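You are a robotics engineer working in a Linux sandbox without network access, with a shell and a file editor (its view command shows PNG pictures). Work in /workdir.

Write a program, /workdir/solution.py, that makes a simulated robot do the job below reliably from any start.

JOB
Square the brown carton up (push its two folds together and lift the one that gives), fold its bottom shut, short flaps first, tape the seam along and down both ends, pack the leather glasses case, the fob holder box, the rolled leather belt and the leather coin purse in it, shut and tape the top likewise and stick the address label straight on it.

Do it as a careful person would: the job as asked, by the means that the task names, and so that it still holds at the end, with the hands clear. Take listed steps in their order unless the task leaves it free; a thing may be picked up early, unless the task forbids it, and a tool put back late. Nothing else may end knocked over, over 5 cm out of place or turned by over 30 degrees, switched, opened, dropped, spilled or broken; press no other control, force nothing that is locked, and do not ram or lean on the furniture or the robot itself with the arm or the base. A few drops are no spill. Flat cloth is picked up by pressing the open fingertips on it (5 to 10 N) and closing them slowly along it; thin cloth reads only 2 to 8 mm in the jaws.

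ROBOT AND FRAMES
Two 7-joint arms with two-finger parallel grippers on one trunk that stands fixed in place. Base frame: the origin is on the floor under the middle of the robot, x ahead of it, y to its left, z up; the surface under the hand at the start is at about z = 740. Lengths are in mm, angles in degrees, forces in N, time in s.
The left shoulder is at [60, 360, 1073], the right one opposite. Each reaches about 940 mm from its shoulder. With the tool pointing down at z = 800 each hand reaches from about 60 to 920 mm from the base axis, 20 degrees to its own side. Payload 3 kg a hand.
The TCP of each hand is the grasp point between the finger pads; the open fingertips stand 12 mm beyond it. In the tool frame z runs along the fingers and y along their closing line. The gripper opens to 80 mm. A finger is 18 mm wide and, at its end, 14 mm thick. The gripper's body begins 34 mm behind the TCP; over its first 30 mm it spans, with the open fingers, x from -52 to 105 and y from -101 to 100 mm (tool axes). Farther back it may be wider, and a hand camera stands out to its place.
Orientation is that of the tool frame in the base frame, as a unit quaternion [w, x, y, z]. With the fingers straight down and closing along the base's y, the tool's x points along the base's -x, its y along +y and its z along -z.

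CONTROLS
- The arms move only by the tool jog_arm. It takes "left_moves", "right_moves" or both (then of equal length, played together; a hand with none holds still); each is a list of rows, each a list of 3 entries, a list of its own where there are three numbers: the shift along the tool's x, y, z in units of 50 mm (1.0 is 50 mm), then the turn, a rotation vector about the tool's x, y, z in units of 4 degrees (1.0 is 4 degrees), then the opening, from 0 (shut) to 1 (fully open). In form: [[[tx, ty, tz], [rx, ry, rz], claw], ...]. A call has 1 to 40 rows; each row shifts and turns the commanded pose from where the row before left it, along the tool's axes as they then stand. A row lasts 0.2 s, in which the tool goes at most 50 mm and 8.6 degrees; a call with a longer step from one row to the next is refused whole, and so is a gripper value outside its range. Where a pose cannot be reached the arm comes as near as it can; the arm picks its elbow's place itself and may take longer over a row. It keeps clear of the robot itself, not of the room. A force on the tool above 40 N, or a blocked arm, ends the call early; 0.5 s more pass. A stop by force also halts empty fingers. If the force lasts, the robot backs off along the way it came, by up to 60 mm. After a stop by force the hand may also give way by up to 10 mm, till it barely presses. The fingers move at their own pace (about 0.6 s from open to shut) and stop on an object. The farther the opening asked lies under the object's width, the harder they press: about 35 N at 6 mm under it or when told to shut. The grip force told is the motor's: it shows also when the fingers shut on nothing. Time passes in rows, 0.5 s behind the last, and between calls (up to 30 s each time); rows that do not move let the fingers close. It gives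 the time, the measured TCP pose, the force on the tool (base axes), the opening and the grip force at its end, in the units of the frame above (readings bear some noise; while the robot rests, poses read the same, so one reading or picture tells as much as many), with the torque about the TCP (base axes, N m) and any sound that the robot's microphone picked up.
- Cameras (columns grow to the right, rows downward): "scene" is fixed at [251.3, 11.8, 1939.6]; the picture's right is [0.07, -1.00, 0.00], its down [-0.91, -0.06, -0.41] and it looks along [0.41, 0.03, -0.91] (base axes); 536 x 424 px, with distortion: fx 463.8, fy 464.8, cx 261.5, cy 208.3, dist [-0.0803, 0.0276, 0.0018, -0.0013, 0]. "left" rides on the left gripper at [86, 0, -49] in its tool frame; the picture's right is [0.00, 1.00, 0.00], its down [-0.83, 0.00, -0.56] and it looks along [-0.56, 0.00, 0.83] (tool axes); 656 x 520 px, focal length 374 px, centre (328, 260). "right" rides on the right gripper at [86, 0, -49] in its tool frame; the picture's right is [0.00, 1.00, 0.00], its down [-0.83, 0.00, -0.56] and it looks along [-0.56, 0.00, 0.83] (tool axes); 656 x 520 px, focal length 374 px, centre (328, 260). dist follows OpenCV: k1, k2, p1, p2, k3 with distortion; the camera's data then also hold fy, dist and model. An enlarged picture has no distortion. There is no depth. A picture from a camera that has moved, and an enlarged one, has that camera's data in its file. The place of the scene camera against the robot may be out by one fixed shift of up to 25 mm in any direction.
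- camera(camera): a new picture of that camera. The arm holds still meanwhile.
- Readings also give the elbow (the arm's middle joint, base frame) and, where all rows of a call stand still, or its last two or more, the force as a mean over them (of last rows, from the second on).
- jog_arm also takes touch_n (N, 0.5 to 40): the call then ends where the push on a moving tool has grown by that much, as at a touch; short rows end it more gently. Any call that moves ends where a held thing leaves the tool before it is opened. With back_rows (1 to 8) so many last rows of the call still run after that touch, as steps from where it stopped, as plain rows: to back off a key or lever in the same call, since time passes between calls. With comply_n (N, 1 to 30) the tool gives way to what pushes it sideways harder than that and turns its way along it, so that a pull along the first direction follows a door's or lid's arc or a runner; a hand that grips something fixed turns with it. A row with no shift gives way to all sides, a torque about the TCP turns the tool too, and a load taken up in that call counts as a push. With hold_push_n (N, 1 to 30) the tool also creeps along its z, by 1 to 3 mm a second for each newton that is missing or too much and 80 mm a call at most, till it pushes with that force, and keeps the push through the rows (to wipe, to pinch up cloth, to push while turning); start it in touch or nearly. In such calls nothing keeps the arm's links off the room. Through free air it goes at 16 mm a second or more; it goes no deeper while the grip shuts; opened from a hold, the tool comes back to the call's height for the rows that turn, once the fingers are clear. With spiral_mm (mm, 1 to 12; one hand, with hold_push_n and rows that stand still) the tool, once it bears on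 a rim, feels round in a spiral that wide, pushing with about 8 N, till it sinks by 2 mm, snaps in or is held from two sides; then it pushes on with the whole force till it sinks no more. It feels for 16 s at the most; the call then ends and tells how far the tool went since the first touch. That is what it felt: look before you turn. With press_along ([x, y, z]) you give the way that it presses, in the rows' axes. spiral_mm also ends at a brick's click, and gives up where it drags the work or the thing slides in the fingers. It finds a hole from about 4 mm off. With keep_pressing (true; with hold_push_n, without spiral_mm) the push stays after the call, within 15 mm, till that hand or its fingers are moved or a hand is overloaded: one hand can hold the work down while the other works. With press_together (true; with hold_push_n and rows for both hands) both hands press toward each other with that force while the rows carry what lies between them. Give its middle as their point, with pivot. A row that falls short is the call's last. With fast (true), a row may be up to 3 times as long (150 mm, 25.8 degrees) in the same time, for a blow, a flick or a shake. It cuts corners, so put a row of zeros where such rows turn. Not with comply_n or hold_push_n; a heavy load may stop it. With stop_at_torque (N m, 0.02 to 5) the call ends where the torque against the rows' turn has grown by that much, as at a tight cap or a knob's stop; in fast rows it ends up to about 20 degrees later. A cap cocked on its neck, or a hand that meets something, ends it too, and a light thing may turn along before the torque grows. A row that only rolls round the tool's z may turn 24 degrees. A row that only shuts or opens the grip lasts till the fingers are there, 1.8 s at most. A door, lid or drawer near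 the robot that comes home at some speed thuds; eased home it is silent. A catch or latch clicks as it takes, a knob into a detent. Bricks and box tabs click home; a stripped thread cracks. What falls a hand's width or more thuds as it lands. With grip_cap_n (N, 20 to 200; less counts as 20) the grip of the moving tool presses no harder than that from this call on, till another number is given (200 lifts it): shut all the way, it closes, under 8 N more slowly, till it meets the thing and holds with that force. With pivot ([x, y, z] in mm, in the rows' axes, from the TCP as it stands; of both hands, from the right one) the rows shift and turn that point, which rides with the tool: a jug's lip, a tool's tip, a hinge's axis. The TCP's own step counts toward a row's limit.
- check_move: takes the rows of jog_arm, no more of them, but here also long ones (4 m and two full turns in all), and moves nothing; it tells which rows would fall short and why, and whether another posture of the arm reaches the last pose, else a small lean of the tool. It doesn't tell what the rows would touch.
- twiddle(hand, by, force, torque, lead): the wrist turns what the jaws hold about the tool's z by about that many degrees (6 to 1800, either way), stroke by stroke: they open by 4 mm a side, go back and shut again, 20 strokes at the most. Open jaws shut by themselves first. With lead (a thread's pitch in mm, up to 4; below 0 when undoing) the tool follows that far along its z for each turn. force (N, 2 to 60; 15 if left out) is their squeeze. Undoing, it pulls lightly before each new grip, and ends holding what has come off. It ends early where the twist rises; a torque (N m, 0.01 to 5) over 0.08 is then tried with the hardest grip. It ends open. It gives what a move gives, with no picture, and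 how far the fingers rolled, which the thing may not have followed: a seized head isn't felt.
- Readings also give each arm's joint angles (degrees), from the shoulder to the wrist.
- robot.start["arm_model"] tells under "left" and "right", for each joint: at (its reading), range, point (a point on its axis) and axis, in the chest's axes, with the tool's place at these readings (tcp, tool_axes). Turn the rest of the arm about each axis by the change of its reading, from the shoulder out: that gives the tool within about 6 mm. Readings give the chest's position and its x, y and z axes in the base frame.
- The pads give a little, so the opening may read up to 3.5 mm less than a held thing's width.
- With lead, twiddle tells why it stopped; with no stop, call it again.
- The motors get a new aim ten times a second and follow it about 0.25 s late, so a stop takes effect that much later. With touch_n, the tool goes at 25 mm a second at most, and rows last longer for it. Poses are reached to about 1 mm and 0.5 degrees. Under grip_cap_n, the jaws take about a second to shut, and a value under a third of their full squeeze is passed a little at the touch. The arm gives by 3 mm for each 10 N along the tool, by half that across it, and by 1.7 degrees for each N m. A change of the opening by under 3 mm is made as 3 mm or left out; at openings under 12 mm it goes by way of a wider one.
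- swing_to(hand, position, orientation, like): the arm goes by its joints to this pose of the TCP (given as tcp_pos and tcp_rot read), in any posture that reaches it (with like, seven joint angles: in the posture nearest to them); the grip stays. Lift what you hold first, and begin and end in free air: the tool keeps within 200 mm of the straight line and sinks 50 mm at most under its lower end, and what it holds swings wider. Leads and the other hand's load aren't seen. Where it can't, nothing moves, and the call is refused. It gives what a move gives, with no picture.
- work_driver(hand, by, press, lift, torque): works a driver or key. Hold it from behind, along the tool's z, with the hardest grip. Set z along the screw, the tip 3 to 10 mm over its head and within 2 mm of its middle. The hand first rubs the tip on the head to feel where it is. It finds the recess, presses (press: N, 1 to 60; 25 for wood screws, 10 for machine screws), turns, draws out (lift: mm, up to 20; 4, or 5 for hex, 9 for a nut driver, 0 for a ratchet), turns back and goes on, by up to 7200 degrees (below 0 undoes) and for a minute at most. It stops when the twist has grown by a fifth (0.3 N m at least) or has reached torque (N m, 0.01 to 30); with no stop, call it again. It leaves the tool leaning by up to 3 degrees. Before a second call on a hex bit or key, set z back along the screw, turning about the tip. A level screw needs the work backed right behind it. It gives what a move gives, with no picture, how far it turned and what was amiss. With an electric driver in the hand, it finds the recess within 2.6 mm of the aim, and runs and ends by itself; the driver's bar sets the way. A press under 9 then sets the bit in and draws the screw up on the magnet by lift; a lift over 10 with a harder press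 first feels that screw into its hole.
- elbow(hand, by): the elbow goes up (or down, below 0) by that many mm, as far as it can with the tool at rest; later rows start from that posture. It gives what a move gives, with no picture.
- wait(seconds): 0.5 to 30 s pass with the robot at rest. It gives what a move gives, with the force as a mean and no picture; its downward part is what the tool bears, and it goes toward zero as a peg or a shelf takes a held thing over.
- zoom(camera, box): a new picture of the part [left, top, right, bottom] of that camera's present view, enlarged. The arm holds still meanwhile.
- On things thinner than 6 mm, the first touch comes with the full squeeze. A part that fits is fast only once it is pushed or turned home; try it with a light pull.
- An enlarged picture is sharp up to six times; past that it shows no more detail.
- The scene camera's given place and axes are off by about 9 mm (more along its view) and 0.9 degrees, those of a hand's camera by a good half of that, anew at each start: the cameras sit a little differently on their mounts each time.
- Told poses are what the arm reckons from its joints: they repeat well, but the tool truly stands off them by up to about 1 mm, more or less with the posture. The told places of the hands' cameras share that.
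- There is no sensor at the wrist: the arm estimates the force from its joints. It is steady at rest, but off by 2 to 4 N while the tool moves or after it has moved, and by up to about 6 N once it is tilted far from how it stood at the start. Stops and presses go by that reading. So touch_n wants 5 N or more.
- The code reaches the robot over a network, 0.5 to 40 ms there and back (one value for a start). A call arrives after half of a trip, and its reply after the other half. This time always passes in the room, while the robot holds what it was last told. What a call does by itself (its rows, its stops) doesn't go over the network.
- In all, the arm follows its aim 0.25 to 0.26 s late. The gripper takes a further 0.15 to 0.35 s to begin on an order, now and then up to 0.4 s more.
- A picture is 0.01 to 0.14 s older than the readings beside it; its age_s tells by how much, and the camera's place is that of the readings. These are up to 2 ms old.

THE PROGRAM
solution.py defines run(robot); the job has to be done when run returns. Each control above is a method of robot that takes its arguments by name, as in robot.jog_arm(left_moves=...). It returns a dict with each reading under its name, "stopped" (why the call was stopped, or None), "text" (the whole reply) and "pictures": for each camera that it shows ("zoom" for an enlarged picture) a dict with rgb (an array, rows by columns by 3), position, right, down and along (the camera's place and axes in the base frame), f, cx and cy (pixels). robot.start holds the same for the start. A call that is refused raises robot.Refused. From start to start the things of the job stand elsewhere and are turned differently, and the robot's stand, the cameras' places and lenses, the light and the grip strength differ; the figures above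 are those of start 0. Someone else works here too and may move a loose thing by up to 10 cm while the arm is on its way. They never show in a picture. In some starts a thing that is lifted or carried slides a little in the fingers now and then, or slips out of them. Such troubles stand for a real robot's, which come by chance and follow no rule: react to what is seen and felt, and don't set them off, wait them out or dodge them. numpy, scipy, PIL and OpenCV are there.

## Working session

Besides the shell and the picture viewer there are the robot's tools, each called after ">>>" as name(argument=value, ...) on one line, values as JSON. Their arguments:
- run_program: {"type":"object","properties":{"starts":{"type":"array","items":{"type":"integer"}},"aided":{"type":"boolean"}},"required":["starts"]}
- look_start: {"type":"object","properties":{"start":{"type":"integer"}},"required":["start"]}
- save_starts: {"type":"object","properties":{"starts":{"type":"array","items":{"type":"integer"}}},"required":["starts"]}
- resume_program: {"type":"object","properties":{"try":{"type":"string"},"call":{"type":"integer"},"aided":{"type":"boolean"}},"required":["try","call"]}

Start 0 reads:
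t: 0.0
left_tcp_pos: [317.7, 692.0, 1020.6]
left_tcp_rot: [0.0, 0.0, 1.0, 0.001]
left_wrist_force: [0.0, 0.0, 0.0]
left_torque: [0.0, 0.0, 0.0]
left_opening: 80.1
left_gripper_force: 0.1
left_joint angles: [-52.7, -18.4, 0.5, 146.4, 0.2, 52.0, -52.3]
left_elbow: [46.8, 342.0, 1399.1]
right_tcp_pos: [528.8, -153.4, 1062.1]
right_tcp_rot: [0.0, 0.0, 1.0, 0.0]
right_wrist_force: [0.0, 0.0, 0.0]
right_torque: [0.0, 0.0, 0.0]
right_opening: 80.1
right_gripper_force: 0.1
right_joint angles: [18.4, -5.5, 5.2, 126.4, 0.6, 59.1, 23.3]
right_elbow: [107.1, -337.0, 1395.1]
chest position: [0.0, 0.0, 1072.8]
chest axes: [[1.0, 0.0004, 0.0], [-0.0004, 1.0, 0.0], [0.0, 0.0, 1.0]]
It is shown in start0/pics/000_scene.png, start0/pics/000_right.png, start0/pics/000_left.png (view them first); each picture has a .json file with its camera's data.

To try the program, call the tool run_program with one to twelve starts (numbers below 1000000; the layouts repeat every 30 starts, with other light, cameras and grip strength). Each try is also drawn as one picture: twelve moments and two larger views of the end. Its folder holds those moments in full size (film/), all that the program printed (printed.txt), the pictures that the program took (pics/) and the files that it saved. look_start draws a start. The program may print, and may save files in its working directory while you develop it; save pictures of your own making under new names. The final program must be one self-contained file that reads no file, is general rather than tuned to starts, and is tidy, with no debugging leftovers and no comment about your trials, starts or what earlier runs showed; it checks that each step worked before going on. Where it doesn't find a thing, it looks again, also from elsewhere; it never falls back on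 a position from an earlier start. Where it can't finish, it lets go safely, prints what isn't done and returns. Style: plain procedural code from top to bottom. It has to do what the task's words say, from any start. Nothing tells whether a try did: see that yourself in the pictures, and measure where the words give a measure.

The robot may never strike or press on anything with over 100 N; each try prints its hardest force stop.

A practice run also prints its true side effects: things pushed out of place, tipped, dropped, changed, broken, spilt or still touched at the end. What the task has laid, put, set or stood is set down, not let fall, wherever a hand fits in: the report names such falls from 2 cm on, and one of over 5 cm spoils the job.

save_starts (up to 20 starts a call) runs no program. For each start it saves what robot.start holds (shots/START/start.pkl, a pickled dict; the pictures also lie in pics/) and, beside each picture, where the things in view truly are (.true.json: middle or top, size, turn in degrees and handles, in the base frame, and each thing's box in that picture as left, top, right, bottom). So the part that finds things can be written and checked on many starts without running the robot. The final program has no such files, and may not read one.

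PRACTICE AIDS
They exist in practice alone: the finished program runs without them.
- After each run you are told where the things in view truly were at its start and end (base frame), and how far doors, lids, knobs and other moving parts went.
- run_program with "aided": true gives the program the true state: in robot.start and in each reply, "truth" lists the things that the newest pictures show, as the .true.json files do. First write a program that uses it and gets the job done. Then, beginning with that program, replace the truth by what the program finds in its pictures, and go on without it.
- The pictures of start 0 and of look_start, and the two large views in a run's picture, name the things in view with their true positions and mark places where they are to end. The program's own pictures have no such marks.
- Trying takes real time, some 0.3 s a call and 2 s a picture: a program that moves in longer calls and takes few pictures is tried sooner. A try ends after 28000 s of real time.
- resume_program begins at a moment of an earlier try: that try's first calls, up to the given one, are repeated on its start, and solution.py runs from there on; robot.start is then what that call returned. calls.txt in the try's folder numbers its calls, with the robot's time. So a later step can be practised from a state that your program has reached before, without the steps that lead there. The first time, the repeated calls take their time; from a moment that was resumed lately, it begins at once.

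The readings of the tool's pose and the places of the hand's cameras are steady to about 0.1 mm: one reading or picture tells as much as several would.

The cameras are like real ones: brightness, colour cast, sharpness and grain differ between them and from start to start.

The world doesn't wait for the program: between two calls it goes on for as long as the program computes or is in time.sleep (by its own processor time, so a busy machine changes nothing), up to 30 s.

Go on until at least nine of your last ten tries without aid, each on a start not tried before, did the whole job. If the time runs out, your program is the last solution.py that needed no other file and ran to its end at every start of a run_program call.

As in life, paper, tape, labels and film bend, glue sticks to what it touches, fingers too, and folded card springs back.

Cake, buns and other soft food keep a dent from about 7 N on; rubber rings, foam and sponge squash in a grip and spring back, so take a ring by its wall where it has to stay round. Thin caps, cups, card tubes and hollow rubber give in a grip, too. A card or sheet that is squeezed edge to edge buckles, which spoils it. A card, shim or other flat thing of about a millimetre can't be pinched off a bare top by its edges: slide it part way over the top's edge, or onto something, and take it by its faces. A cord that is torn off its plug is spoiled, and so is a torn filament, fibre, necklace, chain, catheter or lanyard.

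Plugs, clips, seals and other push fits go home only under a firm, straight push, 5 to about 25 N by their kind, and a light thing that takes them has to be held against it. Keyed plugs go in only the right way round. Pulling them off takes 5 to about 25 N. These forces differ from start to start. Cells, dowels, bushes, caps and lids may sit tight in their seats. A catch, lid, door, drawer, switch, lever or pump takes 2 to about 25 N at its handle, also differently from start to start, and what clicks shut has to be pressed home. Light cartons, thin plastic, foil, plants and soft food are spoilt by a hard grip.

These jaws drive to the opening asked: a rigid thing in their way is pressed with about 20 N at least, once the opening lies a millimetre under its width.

```bash
cd /workdir; ls -laR . | head -50; nproc; free -g; python3 -c "import numpy, scipy, cv2, PIL; print(numpy.__version__, scipy.__version__, cv2.__version__, PIL.__version__)"
```

```text
.:
total 16
drwxr-xr-x  4 agent agent 4096 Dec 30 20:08 .
drwxr-xr-x 22 root  root  4096 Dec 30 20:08 ..
drwxr-xr-x  2 agent agent 4096 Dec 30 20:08 pics
drwxr-xr-x  3 agent agent 4096 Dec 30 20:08 start0

./pics:
total 8
drwxr-xr-x 2 agent agent 4096 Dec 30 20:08 .
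drwxr-xr-x 4 agent agent 4096 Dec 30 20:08 ..

./start0:
total 12
drwxr-xr-x 3 agent agent 4096 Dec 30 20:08 .
drwxr-xr-x 4 agent agent 4096 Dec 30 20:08 ..
drwxr-xr-x 2 agent agent 4096 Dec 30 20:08 pics

./start0/pics:
total 1168
drwxr-xr-x 2 agent agent   4096 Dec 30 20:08 .
drwxr-xr-x 3 agent agent   4096 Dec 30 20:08 ..
-rw-r--r-- 1 agent agent    190 Jan  1  1970 000_left.json
-rw-r--r-- 1 agent agent 437376 Jan  1  1970 000_left.png
-rw-r--r-- 1 agent agent    192 Jan  1  1970 000_right.json
-rw-r--r-- 1 agent agent 440283 Jan  1  1970 000_right.png
-rw-r--r-- 1 agent agent    274 Jan  1  1970 000_scene.json
-rw-r--r-- 1 agent agent 291703 Jan  1  1970 000_scene.png
2
               total        used        free      shared  buff/cache   available
Mem:               3           0           3           0           0           3
Swap:              0           0           0
2.3.5 1.16.1 4.12.0 12.3.0
```

View /workdir/start0/pics/000_scene.png

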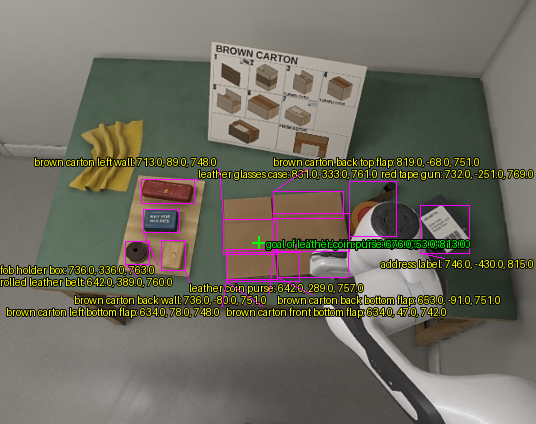

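View /workdir/start0/pics/000_right.png

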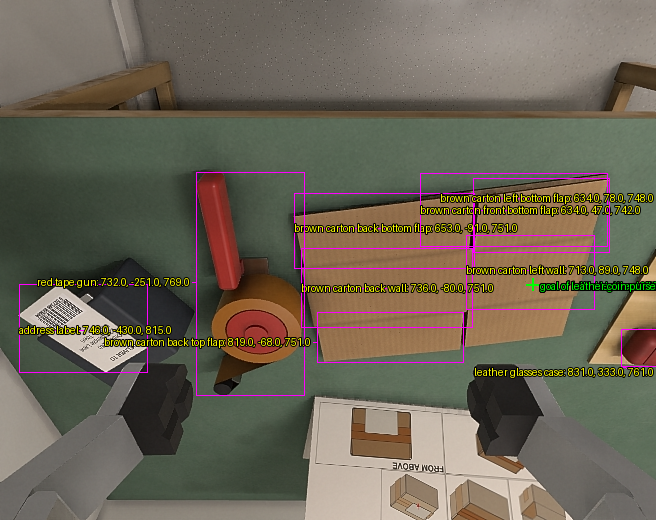

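View /workdir/start0/pics/000_left.png

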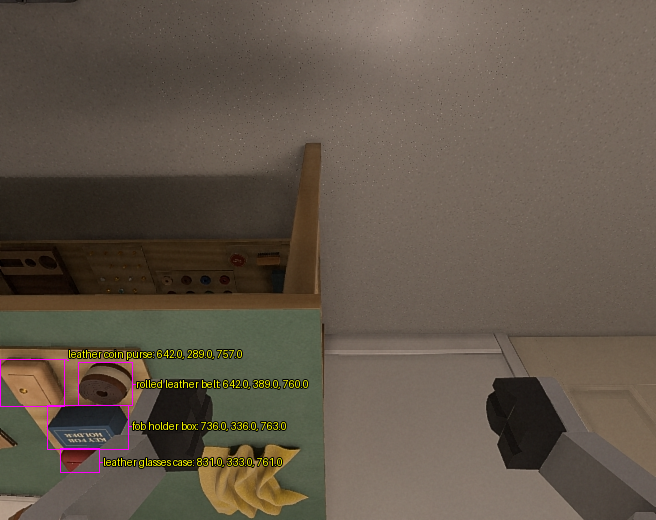

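>>> save_starts(starts=[0,1,2,3,4,5,6,7,8,9,10,11,12,13,14,15,16,17,18,19])

```text
shots/0: start.pkl, pics/000_scene.true.json, pics/000_right.true.json, pics/000_left.true.json
shots/1: start.pkl, pics/000_scene.true.json, pics/000_right.true.json, pics/000_left.true.json
shots/2: start.pkl, pics/000_scene.true.json, pics/000_right.true.json, pics/000_left.true.json
shots/3: start.pkl, pics/000_scene.true.json, pics/000_right.true.json, pics/000_left.true.json
shots/4: start.pkl, pics/000_scene.true.json, pics/000_right.true.json, pics/000_left.true.json
shots/5: start.pkl, pics/000_scene.true.json, pics/000_right.true.json, pics/000_left.true.json
shots/6: start.pkl, pics/000_scene.true.json, pics/000_right.true.json, pics/000_left.true.json
shots/7: start.pkl, pics/000_scene.true.json, pics/000_right.true.json, pics/000_left.true.json
shots/8: start.pkl, pics/000_scene.true.json, pics/000_right.true.json, pics/000_left.true.json
shots/9: start.pkl, pics/000_scene.true.json, pics/000_right.true.json, pics/000_left.true.json
shots/10: start.pkl, pics/000_scene.true.json, pics/000_right.true.json, pics/000_left.true.json
shots/11: start.pkl, pics/000_scene.true.json, pics/000_right.true.json, pics/000_left.true.json
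shots/12: start.pkl, pics/000_scene.true.json, pics/000_right.true.json, pics/000_left.true.json
shots/13: start.pkl, pics/000_scene.true.json, pics/000_right.true.json, pics/000_left.true.json
shots/14: start.pkl, pics/000_scene.true.json, pics/000_right.true.json, pics/000_left.true.json
shots/15: start.pkl, pics/000_scene.true.json, pics/000_right.true.json, pics/000_left.true.json
shots/16: start.pkl, pics/000_scene.true.json, pics/000_right.true.json, pics/000_left.true.json
shots/17: start.pkl, pics/000_scene.true.json, pics/000_right.true.json, pics/000_left.true.json
shots/18: start.pkl, pics/000_scene.true.json, pics/000_right.true.json, pics/000_left.true.json
shots/19: start.pkl, pics/000_scene.true.json, pics/000_right.true.json, pics/000_left.true.json
```

```bash
cd /workdir; cat start0/pics/*.json; ls shots shots/0 shots/0/pics
```

```text
{"position": [230.8, 692.3, 1069.4], "right": [0.0003, 1.0, 0.0027], "down": [0.8272, -0.0018, 0.562], "along": [0.562, 0.002, -0.8272], "f": 373.6, "cx": 328.0, "cy": 260.0, "age_s": 0.033}{"position": [442.5, -153.6, 1111.4], "right": [0.0005, 1.0, 0.0018], "down": [0.8272, -0.0015, 0.562], "along": [0.562, 0.0012, -0.8272], "f": 373.6, "cx": 328.0, "cy": 260.0, "age_s": 0.048}{"position": [251.3, 11.8, 1939.6], "right": [0.0687, -0.9976, 0.0], "down": [-0.9084, -0.0626, -0.4134], "along": [0.4125, 0.0284, -0.9105], "f": 463.8, "cx": 261.5, "cy": 208.3, "fy": 464.8, "dist": [-0.0803, 0.0276, 0.0018, -0.0013, 0], "model": "radial", "age_s": 0.041}shots:
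0
1
10
11
12
13
14
15
16
17
18
19
2
3
4
5
6
7
8
9

shots/0:
pics
start.pkl

shots/0/pics:
000_left.json
000_left.png
000_left.true.json
000_right.json
000_right.png
000_right.true.json
000_scene.json
000_scene.png
000_scene.true.json
```

>>> save_starts(starts=[20,21,22,23,24,25,26,27,28,29])

```text
shots/20: start.pkl, pics/000_scene.true.json, pics/000_right.true.json, pics/000_left.true.json
shots/21: start.pkl, pics/000_scene.true.json, pics/000_right.true.json, pics/000_left.true.json
shots/22: start.pkl, pics/000_scene.true.json, pics/000_right.true.json, pics/000_left.true.json
shots/23: start.pkl, pics/000_scene.true.json, pics/000_right.true.json, pics/000_left.true.json
shots/24: start.pkl, pics/000_scene.true.json, pics/000_right.true.json, pics/000_left.true.json
shots/25: start.pkl, pics/000_scene.true.json, pics/000_right.true.json, pics/000_left.true.json
shots/26: start.pkl, pics/000_scene.true.json, pics/000_right.true.json, pics/000_left.true.json
shots/27: start.pkl, pics/000_scene.true.json, pics/000_right.true.json, pics/000_left.true.json
shots/28: start.pkl, pics/000_scene.true.json, pics/000_right.true.json, pics/000_left.true.json
shots/29: start.pkl, pics/000_scene.true.json, pics/000_right.true.json, pics/000_left.true.json
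```

```bash
cd /workdir; cat shots/0/pics/000_scene.true.json; echo; python3 -c "
import pickle
s=pickle.load(open('shots/0/start.pkl','rb'))
for k,v in s.items():
    if k=='pictures':
        for c,p in v.items(): print(c,{a:(b if a!='rgb' else b.shape) for a,b in p.items()})
    else: print(k,':',v)
"
```

```text
{"time_s": 0.0, "things": [{"name": "leather glasses case", "centre": [831.0, 333.0, 761.0], "size": [145.0, 52.0, 30.0], "yaw": -95.0, "tilt": 0, "foot_top_z": [746.0, 776.0], "box": [141, 179, 194, 203]}, {"name": "brown carton inside", "top": [676.0, 53.0, 813.0], "size": [188.0, 128.0], "yaw": -82.0}, {"name": "fob holder box", "centre": [736.0, 336.0, 763.0], "size": [88.0, 55.0, 34.0], "yaw": -88.0, "tilt": 0, "foot_top_z": [746.0, 780.0], "box": [143, 209, 179, 232]}, {"name": "rolled leather belt", "centre": [642.0, 389.0, 760.0], "size": [58.0, 58.0, 28.0], "yaw": 118.0, "tilt": 0, "foot_top_z": [746.0, 774.0], "box": [125, 241, 149, 264]}, {"name": "leather coin purse", "centre": [642.0, 289.0, 757.0], "size": [78.0, 54.0, 22.0], "yaw": -4.0, "tilt": 0, "foot_top_z": [746.0, 768.0], "box": [161, 240, 185, 270]}, {"name": "address label", "centre": [746.0, -430.0, 815.0], "size": [76.0, 114.0, 0.0], "yaw": -55.0, "tilt": 0, "foot_top_z": [814.0, 816.0], "box": [420, 205, 469, 253]}, {"name": "brown carton back bottom flap", "centre": [653.0, -91.0, 751.0], "handles": [[631.0, -127.0, 751.0]], "moves": "turns", "axis": [0.14, -0.99, 0.0], "pivot": [689.0, -86.0, 751.0], "now": 0.0, "shut_open": [90.0, 0.0], "box": [277, 246, 348, 277]}, {"name": "brown carton back wall", "centre": [736.0, -80.0, 751.0], "moves": "turns", "axis": [-0.99, -0.14, 0.0], "pivot": [750.0, -179.0, 749.0], "now": 178.0, "shut_open": [90.0, 0.0], "box": [273, 213, 349, 251]},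 {"name": "red tape gun", "centre": [732.0, -251.0, 769.0], "size": [307.0, 125.0, 58.0], "yaw": 1.0, "tilt": 0, "foot_top_z": [740.0, 798.0], "handles": [[639.0, -270.0, 769.0]], "box": [349, 181, 396, 236]}, {"name": "brown carton front bottom flap", "centre": [634.0, 47.0, 742.0], "handles": [[603.0, 76.0, 742.0]], "moves": "turns", "axis": [-0.14, 0.99, 0.0], "pivot": [670.0, 52.0, 742.0], "now": 0.0, "shut_open": [90.0, 0.0], "box": [226, 252, 299, 281]}, {"name": "brown carton left bottom flap", "centre": [634.0, 78.0, 748.0], "handles": [[610.0, 52.0, 749.0]], "moves": "turns", "axis": [0.14, -0.99, 0.03], "pivot": [669.0, 83.0, 748.0], "now": 0.0, "shut_open": [90.0, 0.0], "box": [226, 249, 277, 279]}, {"name": "brown carton back top flap", "centre": [819.0, -68.0, 751.0], "handles": [[847.0, -65.0, 751.0]], "moves": "turns", "axis": [-0.14, 0.99, 0.0], "pivot": [784.0, -73.0, 751.0], "now": 0.0, "shut_open": [90.0, 0.0], "box": [273, 191, 343, 218]}, {"name": "brown carton left wall", "centre": [713.0, 89.0, 748.0], "moves": "turns", "axis": [-0.99, -0.14, 0.0], "pivot": [723.0, 19.0, 749.0], "now": 2.0, "shut_open": [90.0, 0.0], "box": [223, 219, 276, 254]}]}
stopped : None
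text : t: 0.0
left_tcp_pos: [317.7, 692.0, 1020.6]
left_tcp_rot: [0.0, 0.0, 1.0, 0.001]
left_wrist_force: [0.0, 0.0, 0.0]
left_torque: [0.0, 0.0, 0.0]
left_opening: 80.1
left_gripper_force: 0.1
left_joint angles: [-52.7, -18.4, 0.5, 146.4, 0.2, 52.0, -52.3]
left_elbow: [46.8, 342.0, 1399.1]
right_tcp_pos: [528.8, -153.4, 1062.1]
right_tcp_rot: [0.0, 0.0, 1.0, 0.0]
right_wrist_force: [0.0, 0.0, 0.0]
right_torque: [0.0, 0.0, 0.0]
right_opening: 80.1
right_gripper_force: 0.1
right_joint angles: [18.4, -5.5, 5.2, 126.4, 0.6, 59.1, 23.3]
right_elbow: [107.1, -337.0, 1395.1]
chest position: [0.0, 0.0, 1072.8]
chest axes: [[1.0, 0.0004, 0.0], [-0.0004, 1.0, 0.0], [0.0, 0.0, 1.0]]
t : 0.0
left_tcp_pos : [317.7, 692.0, 1020.6]
left_tcp_rot : [0.0, 0.0, 1.0, 0.001]
left_wrist_force : [0.0, 0.0, 0.0]
left_torque : [0.0, 0.0, 0.0]
left_opening : 80.1
left_gripper_force : 0.1
left_joint angles : [-52.7, -18.4, 0.5, 146.4, 0.2, 52.0, -52.3]
left_elbow : [46.8, 342.0, 1399.1]
right_tcp_pos : [528.8, -153.4, 1062.1]
right_tcp_rot : [0.0, 0.0, 1.0, 0.0]
right_wrist_force : [0.0, 0.0, 0.0]
right_torque : [0.0, 0.0, 0.0]
right_opening : 80.1
right_gripper_force : 0.1
right_joint angles : [18.4, -5.5, 5.2, 126.4, 0.6, 59.1, 23.3]
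right_elbow : [107.1, -337.0, 1395.1]
chest position : [0.0, 0.0, 1072.8]
chest axes : [[1.0, 0.0004, 0.0], [-0.0004, 1.0, 0.0], [0.0, 0.0, 1.0]]
scene {'position': array([ 251.3,   11.8, 1939.6]), 'right': array([ 0.0687, -0.9976,  0.    ]), 'down': array([-0.9084, -0.0626, -0.4134]), 'along': array([ 0.4125,  0.0284, -0.9105]), 'f': 463.8, 'cx': 261.5, 'cy': 208.3, 'fy': 464.8, 'dist': array([-0.0803,  0.0276,  0.0018, -0.0013,  0.    ]), 'model': 'radial', 'age_s': 0.041, 'rgb': (424, 536, 3)}
right {'position': array([ 442.5, -153.6, 1111.4]), 'right': array([5.0e-04, 1.0e+00, 1.8e-03]), 'down': array([ 0.8272, -0.0015,  0.562 ]), 'along': array([ 0.562 ,  0.0012, -0.8272]), 'f': 373.6, 'cx': 328.0, 'cy': 260.0, 'age_s': 0.048, 'rgb': (520, 656, 3)}
left {'position': array([ 230.8,  692.3, 1069.4]), 'right': array([3.0e-04, 1.0e+00, 2.7e-03]), 'down': array([ 0.8272, -0.0018,  0.562 ]), 'along': array([ 0.562 ,  0.002 , -0.8272]), 'f': 373.6, 'cx': 328.0, 'cy': 260.0, 'age_s': 0.033, 'rgb': (520, 656, 3)}
arm_model : {'left': {'at': [-52.66, -18.41, 0.51, 146.38, 0.18, 51.96, -52.28], 'range': [[-164.0, 164.0], [-99.0, 99.0], [-164.0, 164.0], [6.0, 174.0], [-164.0, 164.0], [-33.0, 179.0], [-209.0, 119.0]], 'point': [[60.0, 360.0, 0.0], [60.0, 360.0, 0.0], [-0.5, 280.6, 299.8], [47.5, 342.4, 325.9], [263.9, 621.9, 154.7], [263.9, 621.9, 154.7], [317.8, 691.7, 47.8]], 'axis': [[0.0, 0.0, -1.0], [-0.795, 0.6066, 0.0], [0.1916, 0.2511, -0.9488], [-0.7899, 0.6133, 0.0028], [-0.4821, -0.6237, 0.6152], [-0.791, 0.6118, 0.0004], [-0.0004, -0.0012, 1.0]], 'slides': [False, False, False, False, False, False, False], 'tcp': [317.8, 691.8, -52.2], 'tool_axes': [[-1.0, -0.0001, -0.0004], [-0.0001, 1.0, 0.0012], [0.0004, 0.0012, -1.0]]}, 'right': {'at': [18.41, -5.51, 5.24, 126.35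, 0.58, 59.11, 23.35], 'range': [[-164.0, 164.0], [-99.0, 99.0], [-164.0, 164.0], [6.0, 174.0], [-164.0, 164.0], [-33.0, 179.0], [-209.0, 119.0]], 'point': [[60.0, -360.0, 0.0], [60.0, -360.0, 0.0], [31.2, -369.6, 314.5], [106.4, -336.6, 322.4], [447.6, -188.5, 196.2], [447.6, -188.5, 196.2], [528.5, -153.7, 89.3]], 'axis': [[0.0, 0.0, 1.0], [-0.3159, 0.9488, 0.0], [-0.0911, -0.0303, 0.9954], [-0.4008, 0.9161, -0.0088], [0.7882, 0.3399, -0.513], [-0.396, 0.9183, 0.0], [0.0005, 0.0002, -1.0]], 'slides': [False, False, False, False, False, False, False], 'tcp': [528.5, -153.7, -10.7], 'tool_axes': [[-1.0, 0.0003, -0.0005], [0.0003, 1.0, 0.0002], [0.0005, 0.0002, -1.0]]}}
```

```bash
cd /workdir; mkdir -p tmp; cat > tmp/mont.py <<'E'
import sys
from PIL import Image, ImageDraw
def mont(files,out,cols,scale=1.0,crop=None,labels=None):
    ims=[Image.open(f).convert('RGB') if isinstance(f,str) else f for f in files]
    if crop: ims=[i.crop(crop) for i in ims]
    ims=[i.resize((int(i.width*scale),int(i.height*scale)),Image.LANCZOS) for i in ims]
    w=max(i.width for i in ims);h=max(i.height for i in ims)
    rows=(len(ims)+cols-1)//cols
    M=Image.new('RGB',(w*cols,h*rows))
    d=ImageDraw.Draw(M)
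    for k,i in enumerate(ims):
        M.paste(i,((k%cols)*w,(k//cols)*h))
        l=labels[k] if labels else (files[k][-28:] if isinstance(files[k],str) else str(k))
        d.text(((k%cols)*w+3,(k//cols)*h+3),l,fill=(255,255,0))
    M.save(out)
if __name__=='__main__':
    mont(sys.argv[4:],sys.argv[1],int(sys.argv[2]),float(sys.argv[3]))
E
python3 -c "
import sys; sys.path.insert(0,'tmp')
from mont import *
mont([f'shots/{i}/pics/000_scene.png' for i in range(15)],'tmp/m1.png',3,1.0,crop=(0,20,536,340))
mont([f'shots/{i}/pics/000_scene.png' for i in range(15,30)],'tmp/m2.png',3,1.0,crop=(0,20,536,340))
"
```

```text
(no output)
```

View /workdir/tmp/m1.png

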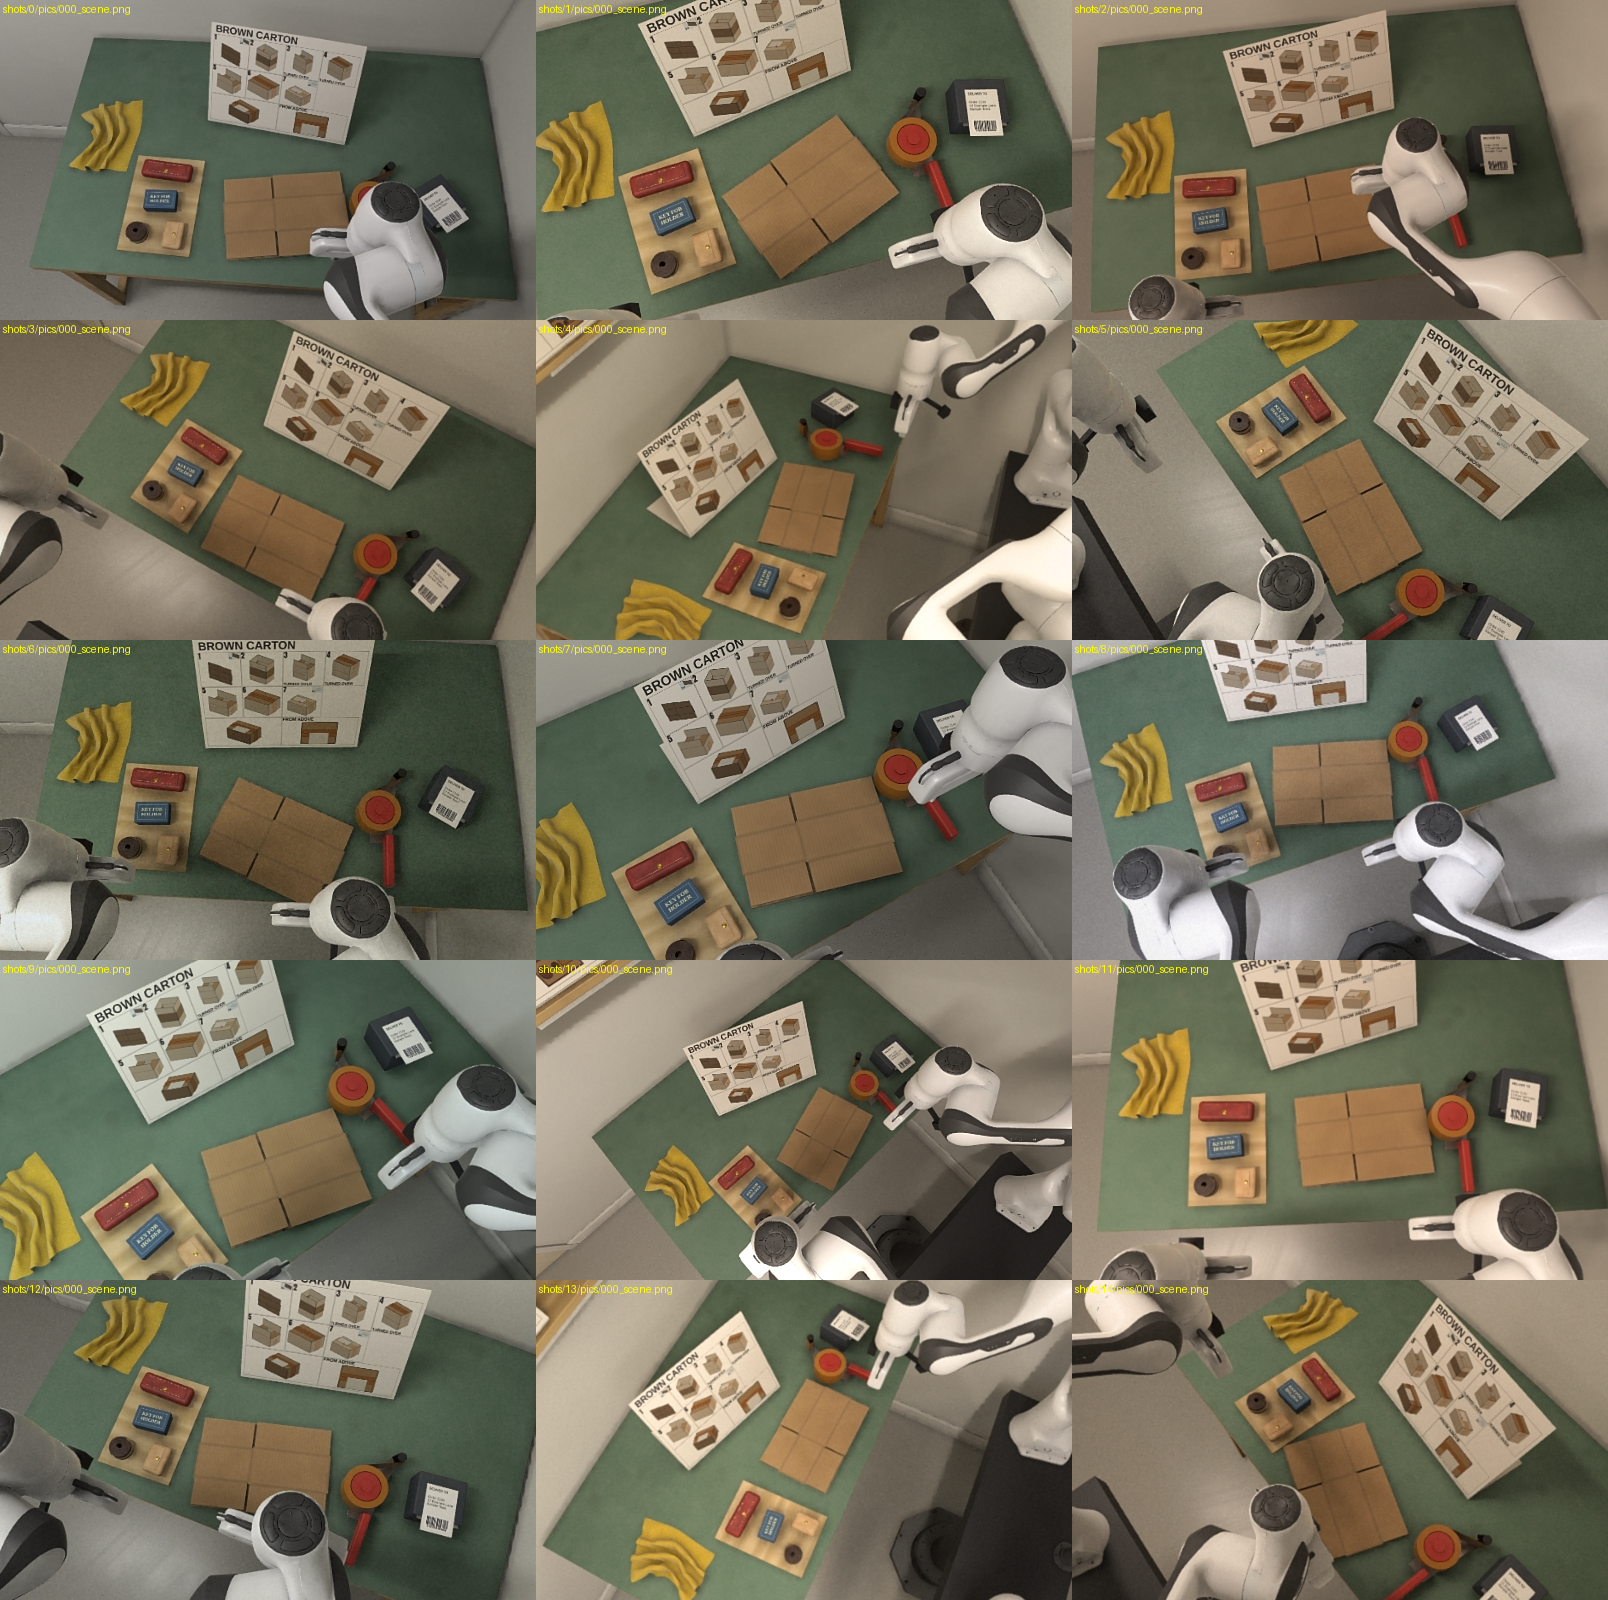

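View /workdir/tmp/m2.png

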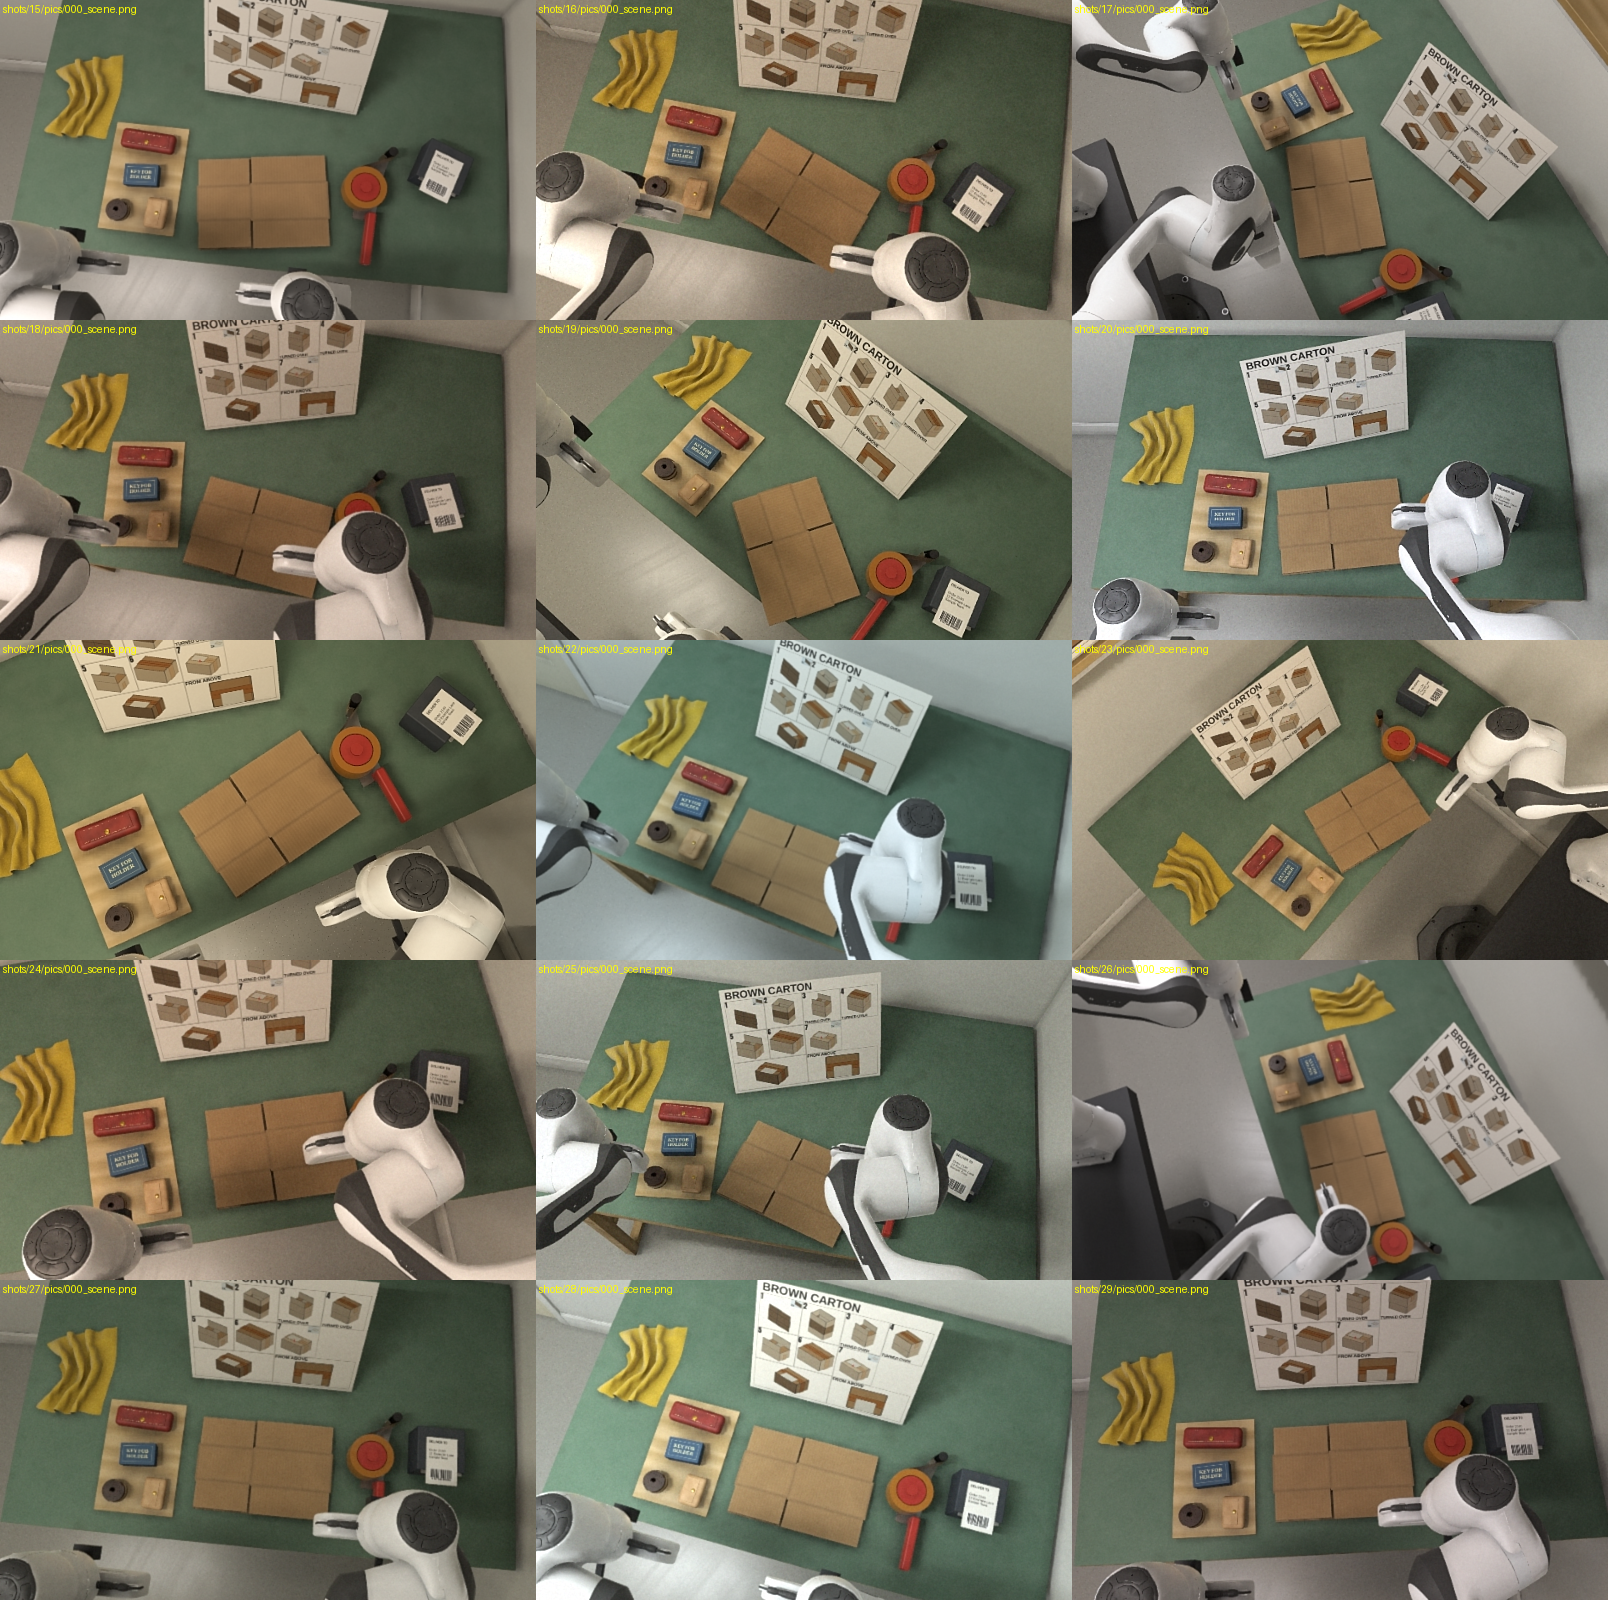

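```bash
cd /workdir; python3 -c "
import json,pickle,numpy as np
for i in range(30):
    T={}
    for c in ['scene','left','right']:
        for t in json.load(open(f'shots/{i}/pics/000_{c}.true.json'))['things']: T[t['name']]=t
    s=pickle.load(open(f'shots/{i}/start.pkl','rb'))
    def f(n):
        t=T.get(n)
        if not t: return '-'
        c=t.get('centre',t.get('top'))
        return '%d,%d,%d/%d'%(c[0],c[1],c[2],t.get('yaw',0))
    print(i,'in',f('brown carton inside'),'gun',f('red tape gun'),'lab',f('address label'),'case',f('leather glasses case'),'purse',f('leather coin purse'),'ch',s['chest position'][2],'L',np.round(s['left_tcp_pos']).astype(int),'R',np.round(s['right_tcp_pos']).astype(int))
names=set()
for i in range(30):
    for c in ['scene','left','right']:
        for t in json.load(open(f'shots/{i}/pics/000_{c}.true.json'))['things']: names.add((t['name'],str(t.get('size'))))
for n in sorted(names): print(n)
"
```

```text
0 in 676,53,813/-82 gun 732,-251,769/1 lab 746,-430,815/-55 case 831,333,761/-95 purse 642,289,757/-4 ch 1072.8 L [ 318  692 1021] R [ 529 -153 1062]
1 in 649,65,813/-68 gun 732,-253,769/2 lab 783,-413,815/-104 case 832,339,761/-87 purse 651,270,757/4 ch 1073.0 L [ 486  349 1040] R [ 510 -158  998]
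2 in 665,113,813/-86 gun 730,-269,769/7 lab 809,-433,815/-95 case 825,345,761/-94 purse 637,298,757/-3 ch 1073.0 L [ 461  324 1034] R [ 678 -115 1035]
3 in 647,88,813/-87 gun 739,-256,769/-5 lab 771,-415,815/-105 case 827,321,761/-96 purse 637,280,757/-5 ch 1073.0 L [ 502  385 1082] R [ 543 -160 1028]
4 in 670,86,813/-81 gun 725,-253,769/3 lab 773,-411,815/-112 case 825,335,761/-93 purse 638,285,757/-2 ch 1073.0 L [ 309  698 1009] R [ 496 -143 1032]
5 in 694,98,813/-99 gun 707,-242,769/-3 lab 808,-418,815/-68 case 825,335,761/-93 purse 638,285,757/-2 ch 1073.1 L [ 440  328 1052] R [525 -86 981]
6 in 671,100,813/-113 gun 728,-249,769/-1 lab 788,-418,815/-120 case 835,342,761/-94 purse 647,297,757/-3 ch 1072.9 L [ 541  375 1023] R [ 480  -75 1035]
7 in 706,83,813/-105 gun 732,-248,769/-2 lab 775,-399,815/-99 case 829,329,761/-89 purse 646,265,757/2 ch 1072.9 L [ 460  238 1060] R [ 614 -190 1042]
8 in 706,85,813/-105 gun 729,-243,769/-5 lab 732,-425,815/-78 case 813,312,761/-92 purse 627,259,757/-1 ch 1072.9 L [ 543  343 1037] R [479 -80 978]
9 in 674,77,813/-105 gun 739,-262,769/3 lab 791,-431,815/-99 case 836,332,761/-88 purse 655,265,757/3 ch 1073.0 L [ 501  256 1081] R [ 528 -171  988]
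10 in 645,67,813/-73 gun 715,-243,769/-5 lab 734,-407,815/-94 case 831,347,761/-91 purse 647,290,757/0 ch 1073.0 L [ 561  357 1081] R [ 572 -142 1036]
11 in 703,51,813/-86 gun 740,-249,769/0 lab 796,-412,815/-104 case 825,335,761/-93 purse 638,285,757/-2 ch 1072.9 L [ 452  310 1003] R [ 503 -165 1020]
12 in 659,75,813/-75 gun 717,-247,769/-1 lab 757,-415,815/-84 case 822,331,761/-91 purse 637,273,757/0 ch 1072.8 L [ 478  262 1080] R [ 514  -92 1069]
13 in 680,43,813/-92 gun 741,-277,769/-1 lab 773,-423,815/-100 case 807,315,761/-91 purse 622,260,757/0 ch 1073.2 L [ 324  686 1041] R [ 600 -176 1031]
14 in 661,114,813/-110 gun 718,-246,769/-2 lab 791,-421,815/-87 case 831,327,761/-94 purse 643,282,757/-3 ch 1073.0 L [ 565  358 1082] R [482 -56 977]
15 in 650,81,813/-82 gun 720,-244,769/-4 lab 800,-422,815/-111 case 829,335,761/-93 purse 641,286,757/-2 ch 1073.0 L [ 506  334 1052] R [481 -62 998]
16 in 667,104,813/-110 gun - lab 745,-397,815/-115 case 825,335,761/-93 purse 638,285,757/-2 ch 1072.8 L [ 563  312 1008] R [ 544 -162 1068]
17 in 689,114,813/-107 gun 740,-250,769/0 lab 753,-390,815/-95 case 825,349,761/-92 purse 639,295,757/-1 ch 1073.1 L [558 365 991] R [ 482  -57 1032]
18 in 634,81,813/-97 gun 714,-246,769/7 lab 790,-430,815/-71 case 828,339,761/-85 purse 650,263,757/6 ch 1073.0 L [ 564  351 1005] R [ 555 -135 1075]
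19 in 693,73,813/-124 gun - lab 797,-409,815/-80 case 834,346,761/-93 purse 647,295,757/-2 ch 1073.0 L [ 512  382 1086] R [ 405  -68 1085]
20 in 667,74,813/-83 gun 715,-258,769/3 lab 755,-413,815/-112 case 820,317,761/-95 purse 632,274,757/-4 ch 1072.9 L [ 421  335 1058] R [ 632 -196 1046]
21 in 665,58,813/-80 gun 725,-246,769/4 lab 740,-457,815/-64 case 826,341,761/-93 purse 639,290,757/-2 ch 1073.1 L [ 502  312 1024] R [ 479  -79 1014]
22 in 634,97,813/-91 gun 740,-250,769/0 lab 772,-407,815/-75 case 831,332,761/-93 purse 644,282,757/-2 ch 1073.0 L [ 514  395 1001] R [ 670 -180  976]
23 in 657,91,813/-106 gun 731,-255,769/12 lab 809,-441,815/-82 case 824,335,761/-87 purse 643,266,757/4 ch 1073.1 L [311 696 983] R [ 508 -110 1079]
24 in 672,43,813/-91 gun 713,-261,769/-2 lab 784,-415,815/-109 case 832,328,761/-91 purse 647,273,757/0 ch 1073.1 L [ 527  255 1068] R [ 636 -142  991]
25 in 680,84,813/-106 gun 744,-246,769/-6 lab 765,-412,815/-111 case 837,335,761/-87 purse 657,265,757/4 ch 1072.8 L [574 386 992] R [ 607 -191 1083]
26 in 709,67,813/-97 gun 740,-250,769/0 lab 772,-394,815/-88 case 830,328,761/-96 purse 641,286,757/-5 ch 1072.9 L [ 578  394 1053] R [ 637 -168  977]
27 in 688,90,813/-90 gun 740,-249,769/0 lab 774,-405,815/-90 case 825,335,761/-93 purse 638,285,757/-2 ch 1072.8 L [ 458  282 1075] R [ 578 -173 1063]
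28 in 688,90,813/-90 gun 740,-249,769/0 lab 774,-405,815/-90 case 825,335,761/-93 purse 638,285,757/-2 ch 1072.9 L [ 490  279 1058] R [ 480  -74 1040]
29 in 688,90,813/-90 gun 740,-249,769/0 lab 774,-405,815/-90 case 825,335,761/-93 purse 638,285,757/-2 ch 1073.0 L [ 458  285 1041] R [ 567 -120 1038]
('address label', '[76.0, 114.0, 0.0]')
('brown carton', '[200.0, 96.0, 4.0]')
('brown carton back bottom flap', 'None')
('brown carton back top flap', 'None')
('brown carton back wall', 'None')
('brown carton front bottom flap', 'None')
('brown carton front top flap', 'None')
('brown carton inside', '[188.0, 128.0]')
('brown carton left bottom flap', 'None')
('brown carton left top flap', 'None')
('brown carton left wall', 'None')
('brown carton right bottom flap', 'None')
('brown carton right top flap', 'None')
('brown carton right wall', 'None')
('fob holder box', '[88.0, 55.0, 34.0]')
('label feeder', '[120.0, 118.0, 75.0]')
('leather coin purse', '[78.0, 54.0, 22.0]')
('leather glasses case', '[145.0, 52.0, 30.0]')
('order board', '[200.0, 290.0, 6.0]')
('red tape gun', '[307.0, 125.0, 58.0]')
('rolled leather belt', '[58.0, 58.0, 28.0]')
```

```bash
cd /workdir; cat > solution.py <<'E'
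import numpy as np, time
from scipy.spatial.transform import Rotation as Rot
from PIL import Image
def q2R(q): return Rot.from_quat([q[1],q[2],q[3],q[0]]).as_matrix()
def unit(v):
    v=np.array(v,float); return v/np.linalg.norm(v)
def frame(z,y):
    z=unit(z); y=np.array(y,float); y=unit(y-z*(y@z)); return np.column_stack([np.cross(y,z),y,z])
def run(robot):
    S={'r':robot.start}
    print([a for a in dir(robot) if not a.startswith('_')])
    def pose(h): return np.array(S['r'][h+'_tcp_pos']),q2R(S['r'][h+'_tcp_rot'])
    def go(h,p,R,g=1):
        p0,R0=pose(h); p=np.array(p,float)
        rv=Rot.from_matrix(R0.T@R).as_rotvec()
        n=int(max(1,np.ceil(np.linalg.norm(p-p0)/45),np.ceil(np.degrees(np.linalg.norm(rv))/8)))
        rows=[]
        for i in range(n):
            Ri=R0@Rot.from_rotvec(rv*i/n).as_matrix()
            rows.append([list(Ri.T@(p-p0)/n/50),list(np.degrees(rv)/n/4),g])
        t=time.time()
        S['r']=robot.jog_arm(**{h+'_moves':rows})
        p1,R1=pose(h)
        print(h,'err',np.round(p1-p,1),np.round(np.degrees(Rot.from_matrix(R1.T@R).as_rotvec()),1),S['r']['stopped'],list(S['r']['pictures']),time.time()-t)
    def look(h,cam,target,up):
        # camera at cam looking at target
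        a=unit(np.array(target,float)-cam); d=-np.array(up,float); d=unit(d-a*(d@a)); r=np.cross(d,a)
        Rc=np.column_stack([r,d,a]); Rt=np.column_stack([[0,1,0],[-.8272,0,-.562],[-.562,0,.8272]])
        R=Rc@Rt.T
        R=Rot.from_matrix(R).as_matrix()
        go(h,np.array(cam)-R@[86,0,-49],R)
    print(robot.start.get('truth'))
    look('right',[640,-60,1080],[1050,-60,900],[0,0,1])
    print(S['r']['text'])
    robot.camera(camera='right')
    r=robot.zoom(camera='right',box=[130,100,530,420]); print(r['text'])
    robot.zoom(camera='right',box=[130,100,330,260])
    robot.zoom(camera='right',box=[330,100,530,260])
    robot.zoom(camera='right',box=[130,260,330,420])
    robot.zoom(camera='right',box=[330,260,530,420])
    look('right',[730,-260,1050],[735,-255,740],[-1,0,0])
    robot.camera(camera='right')
    look('right',[600,-420,950],[760,-420,790],[-1,0,0])
    robot.camera(camera='right')
    look('right',[550,-60,900],[720,-30,740],[-1,0,0])
    robot.camera(camera='right')
E
```

```text
(no output)
```

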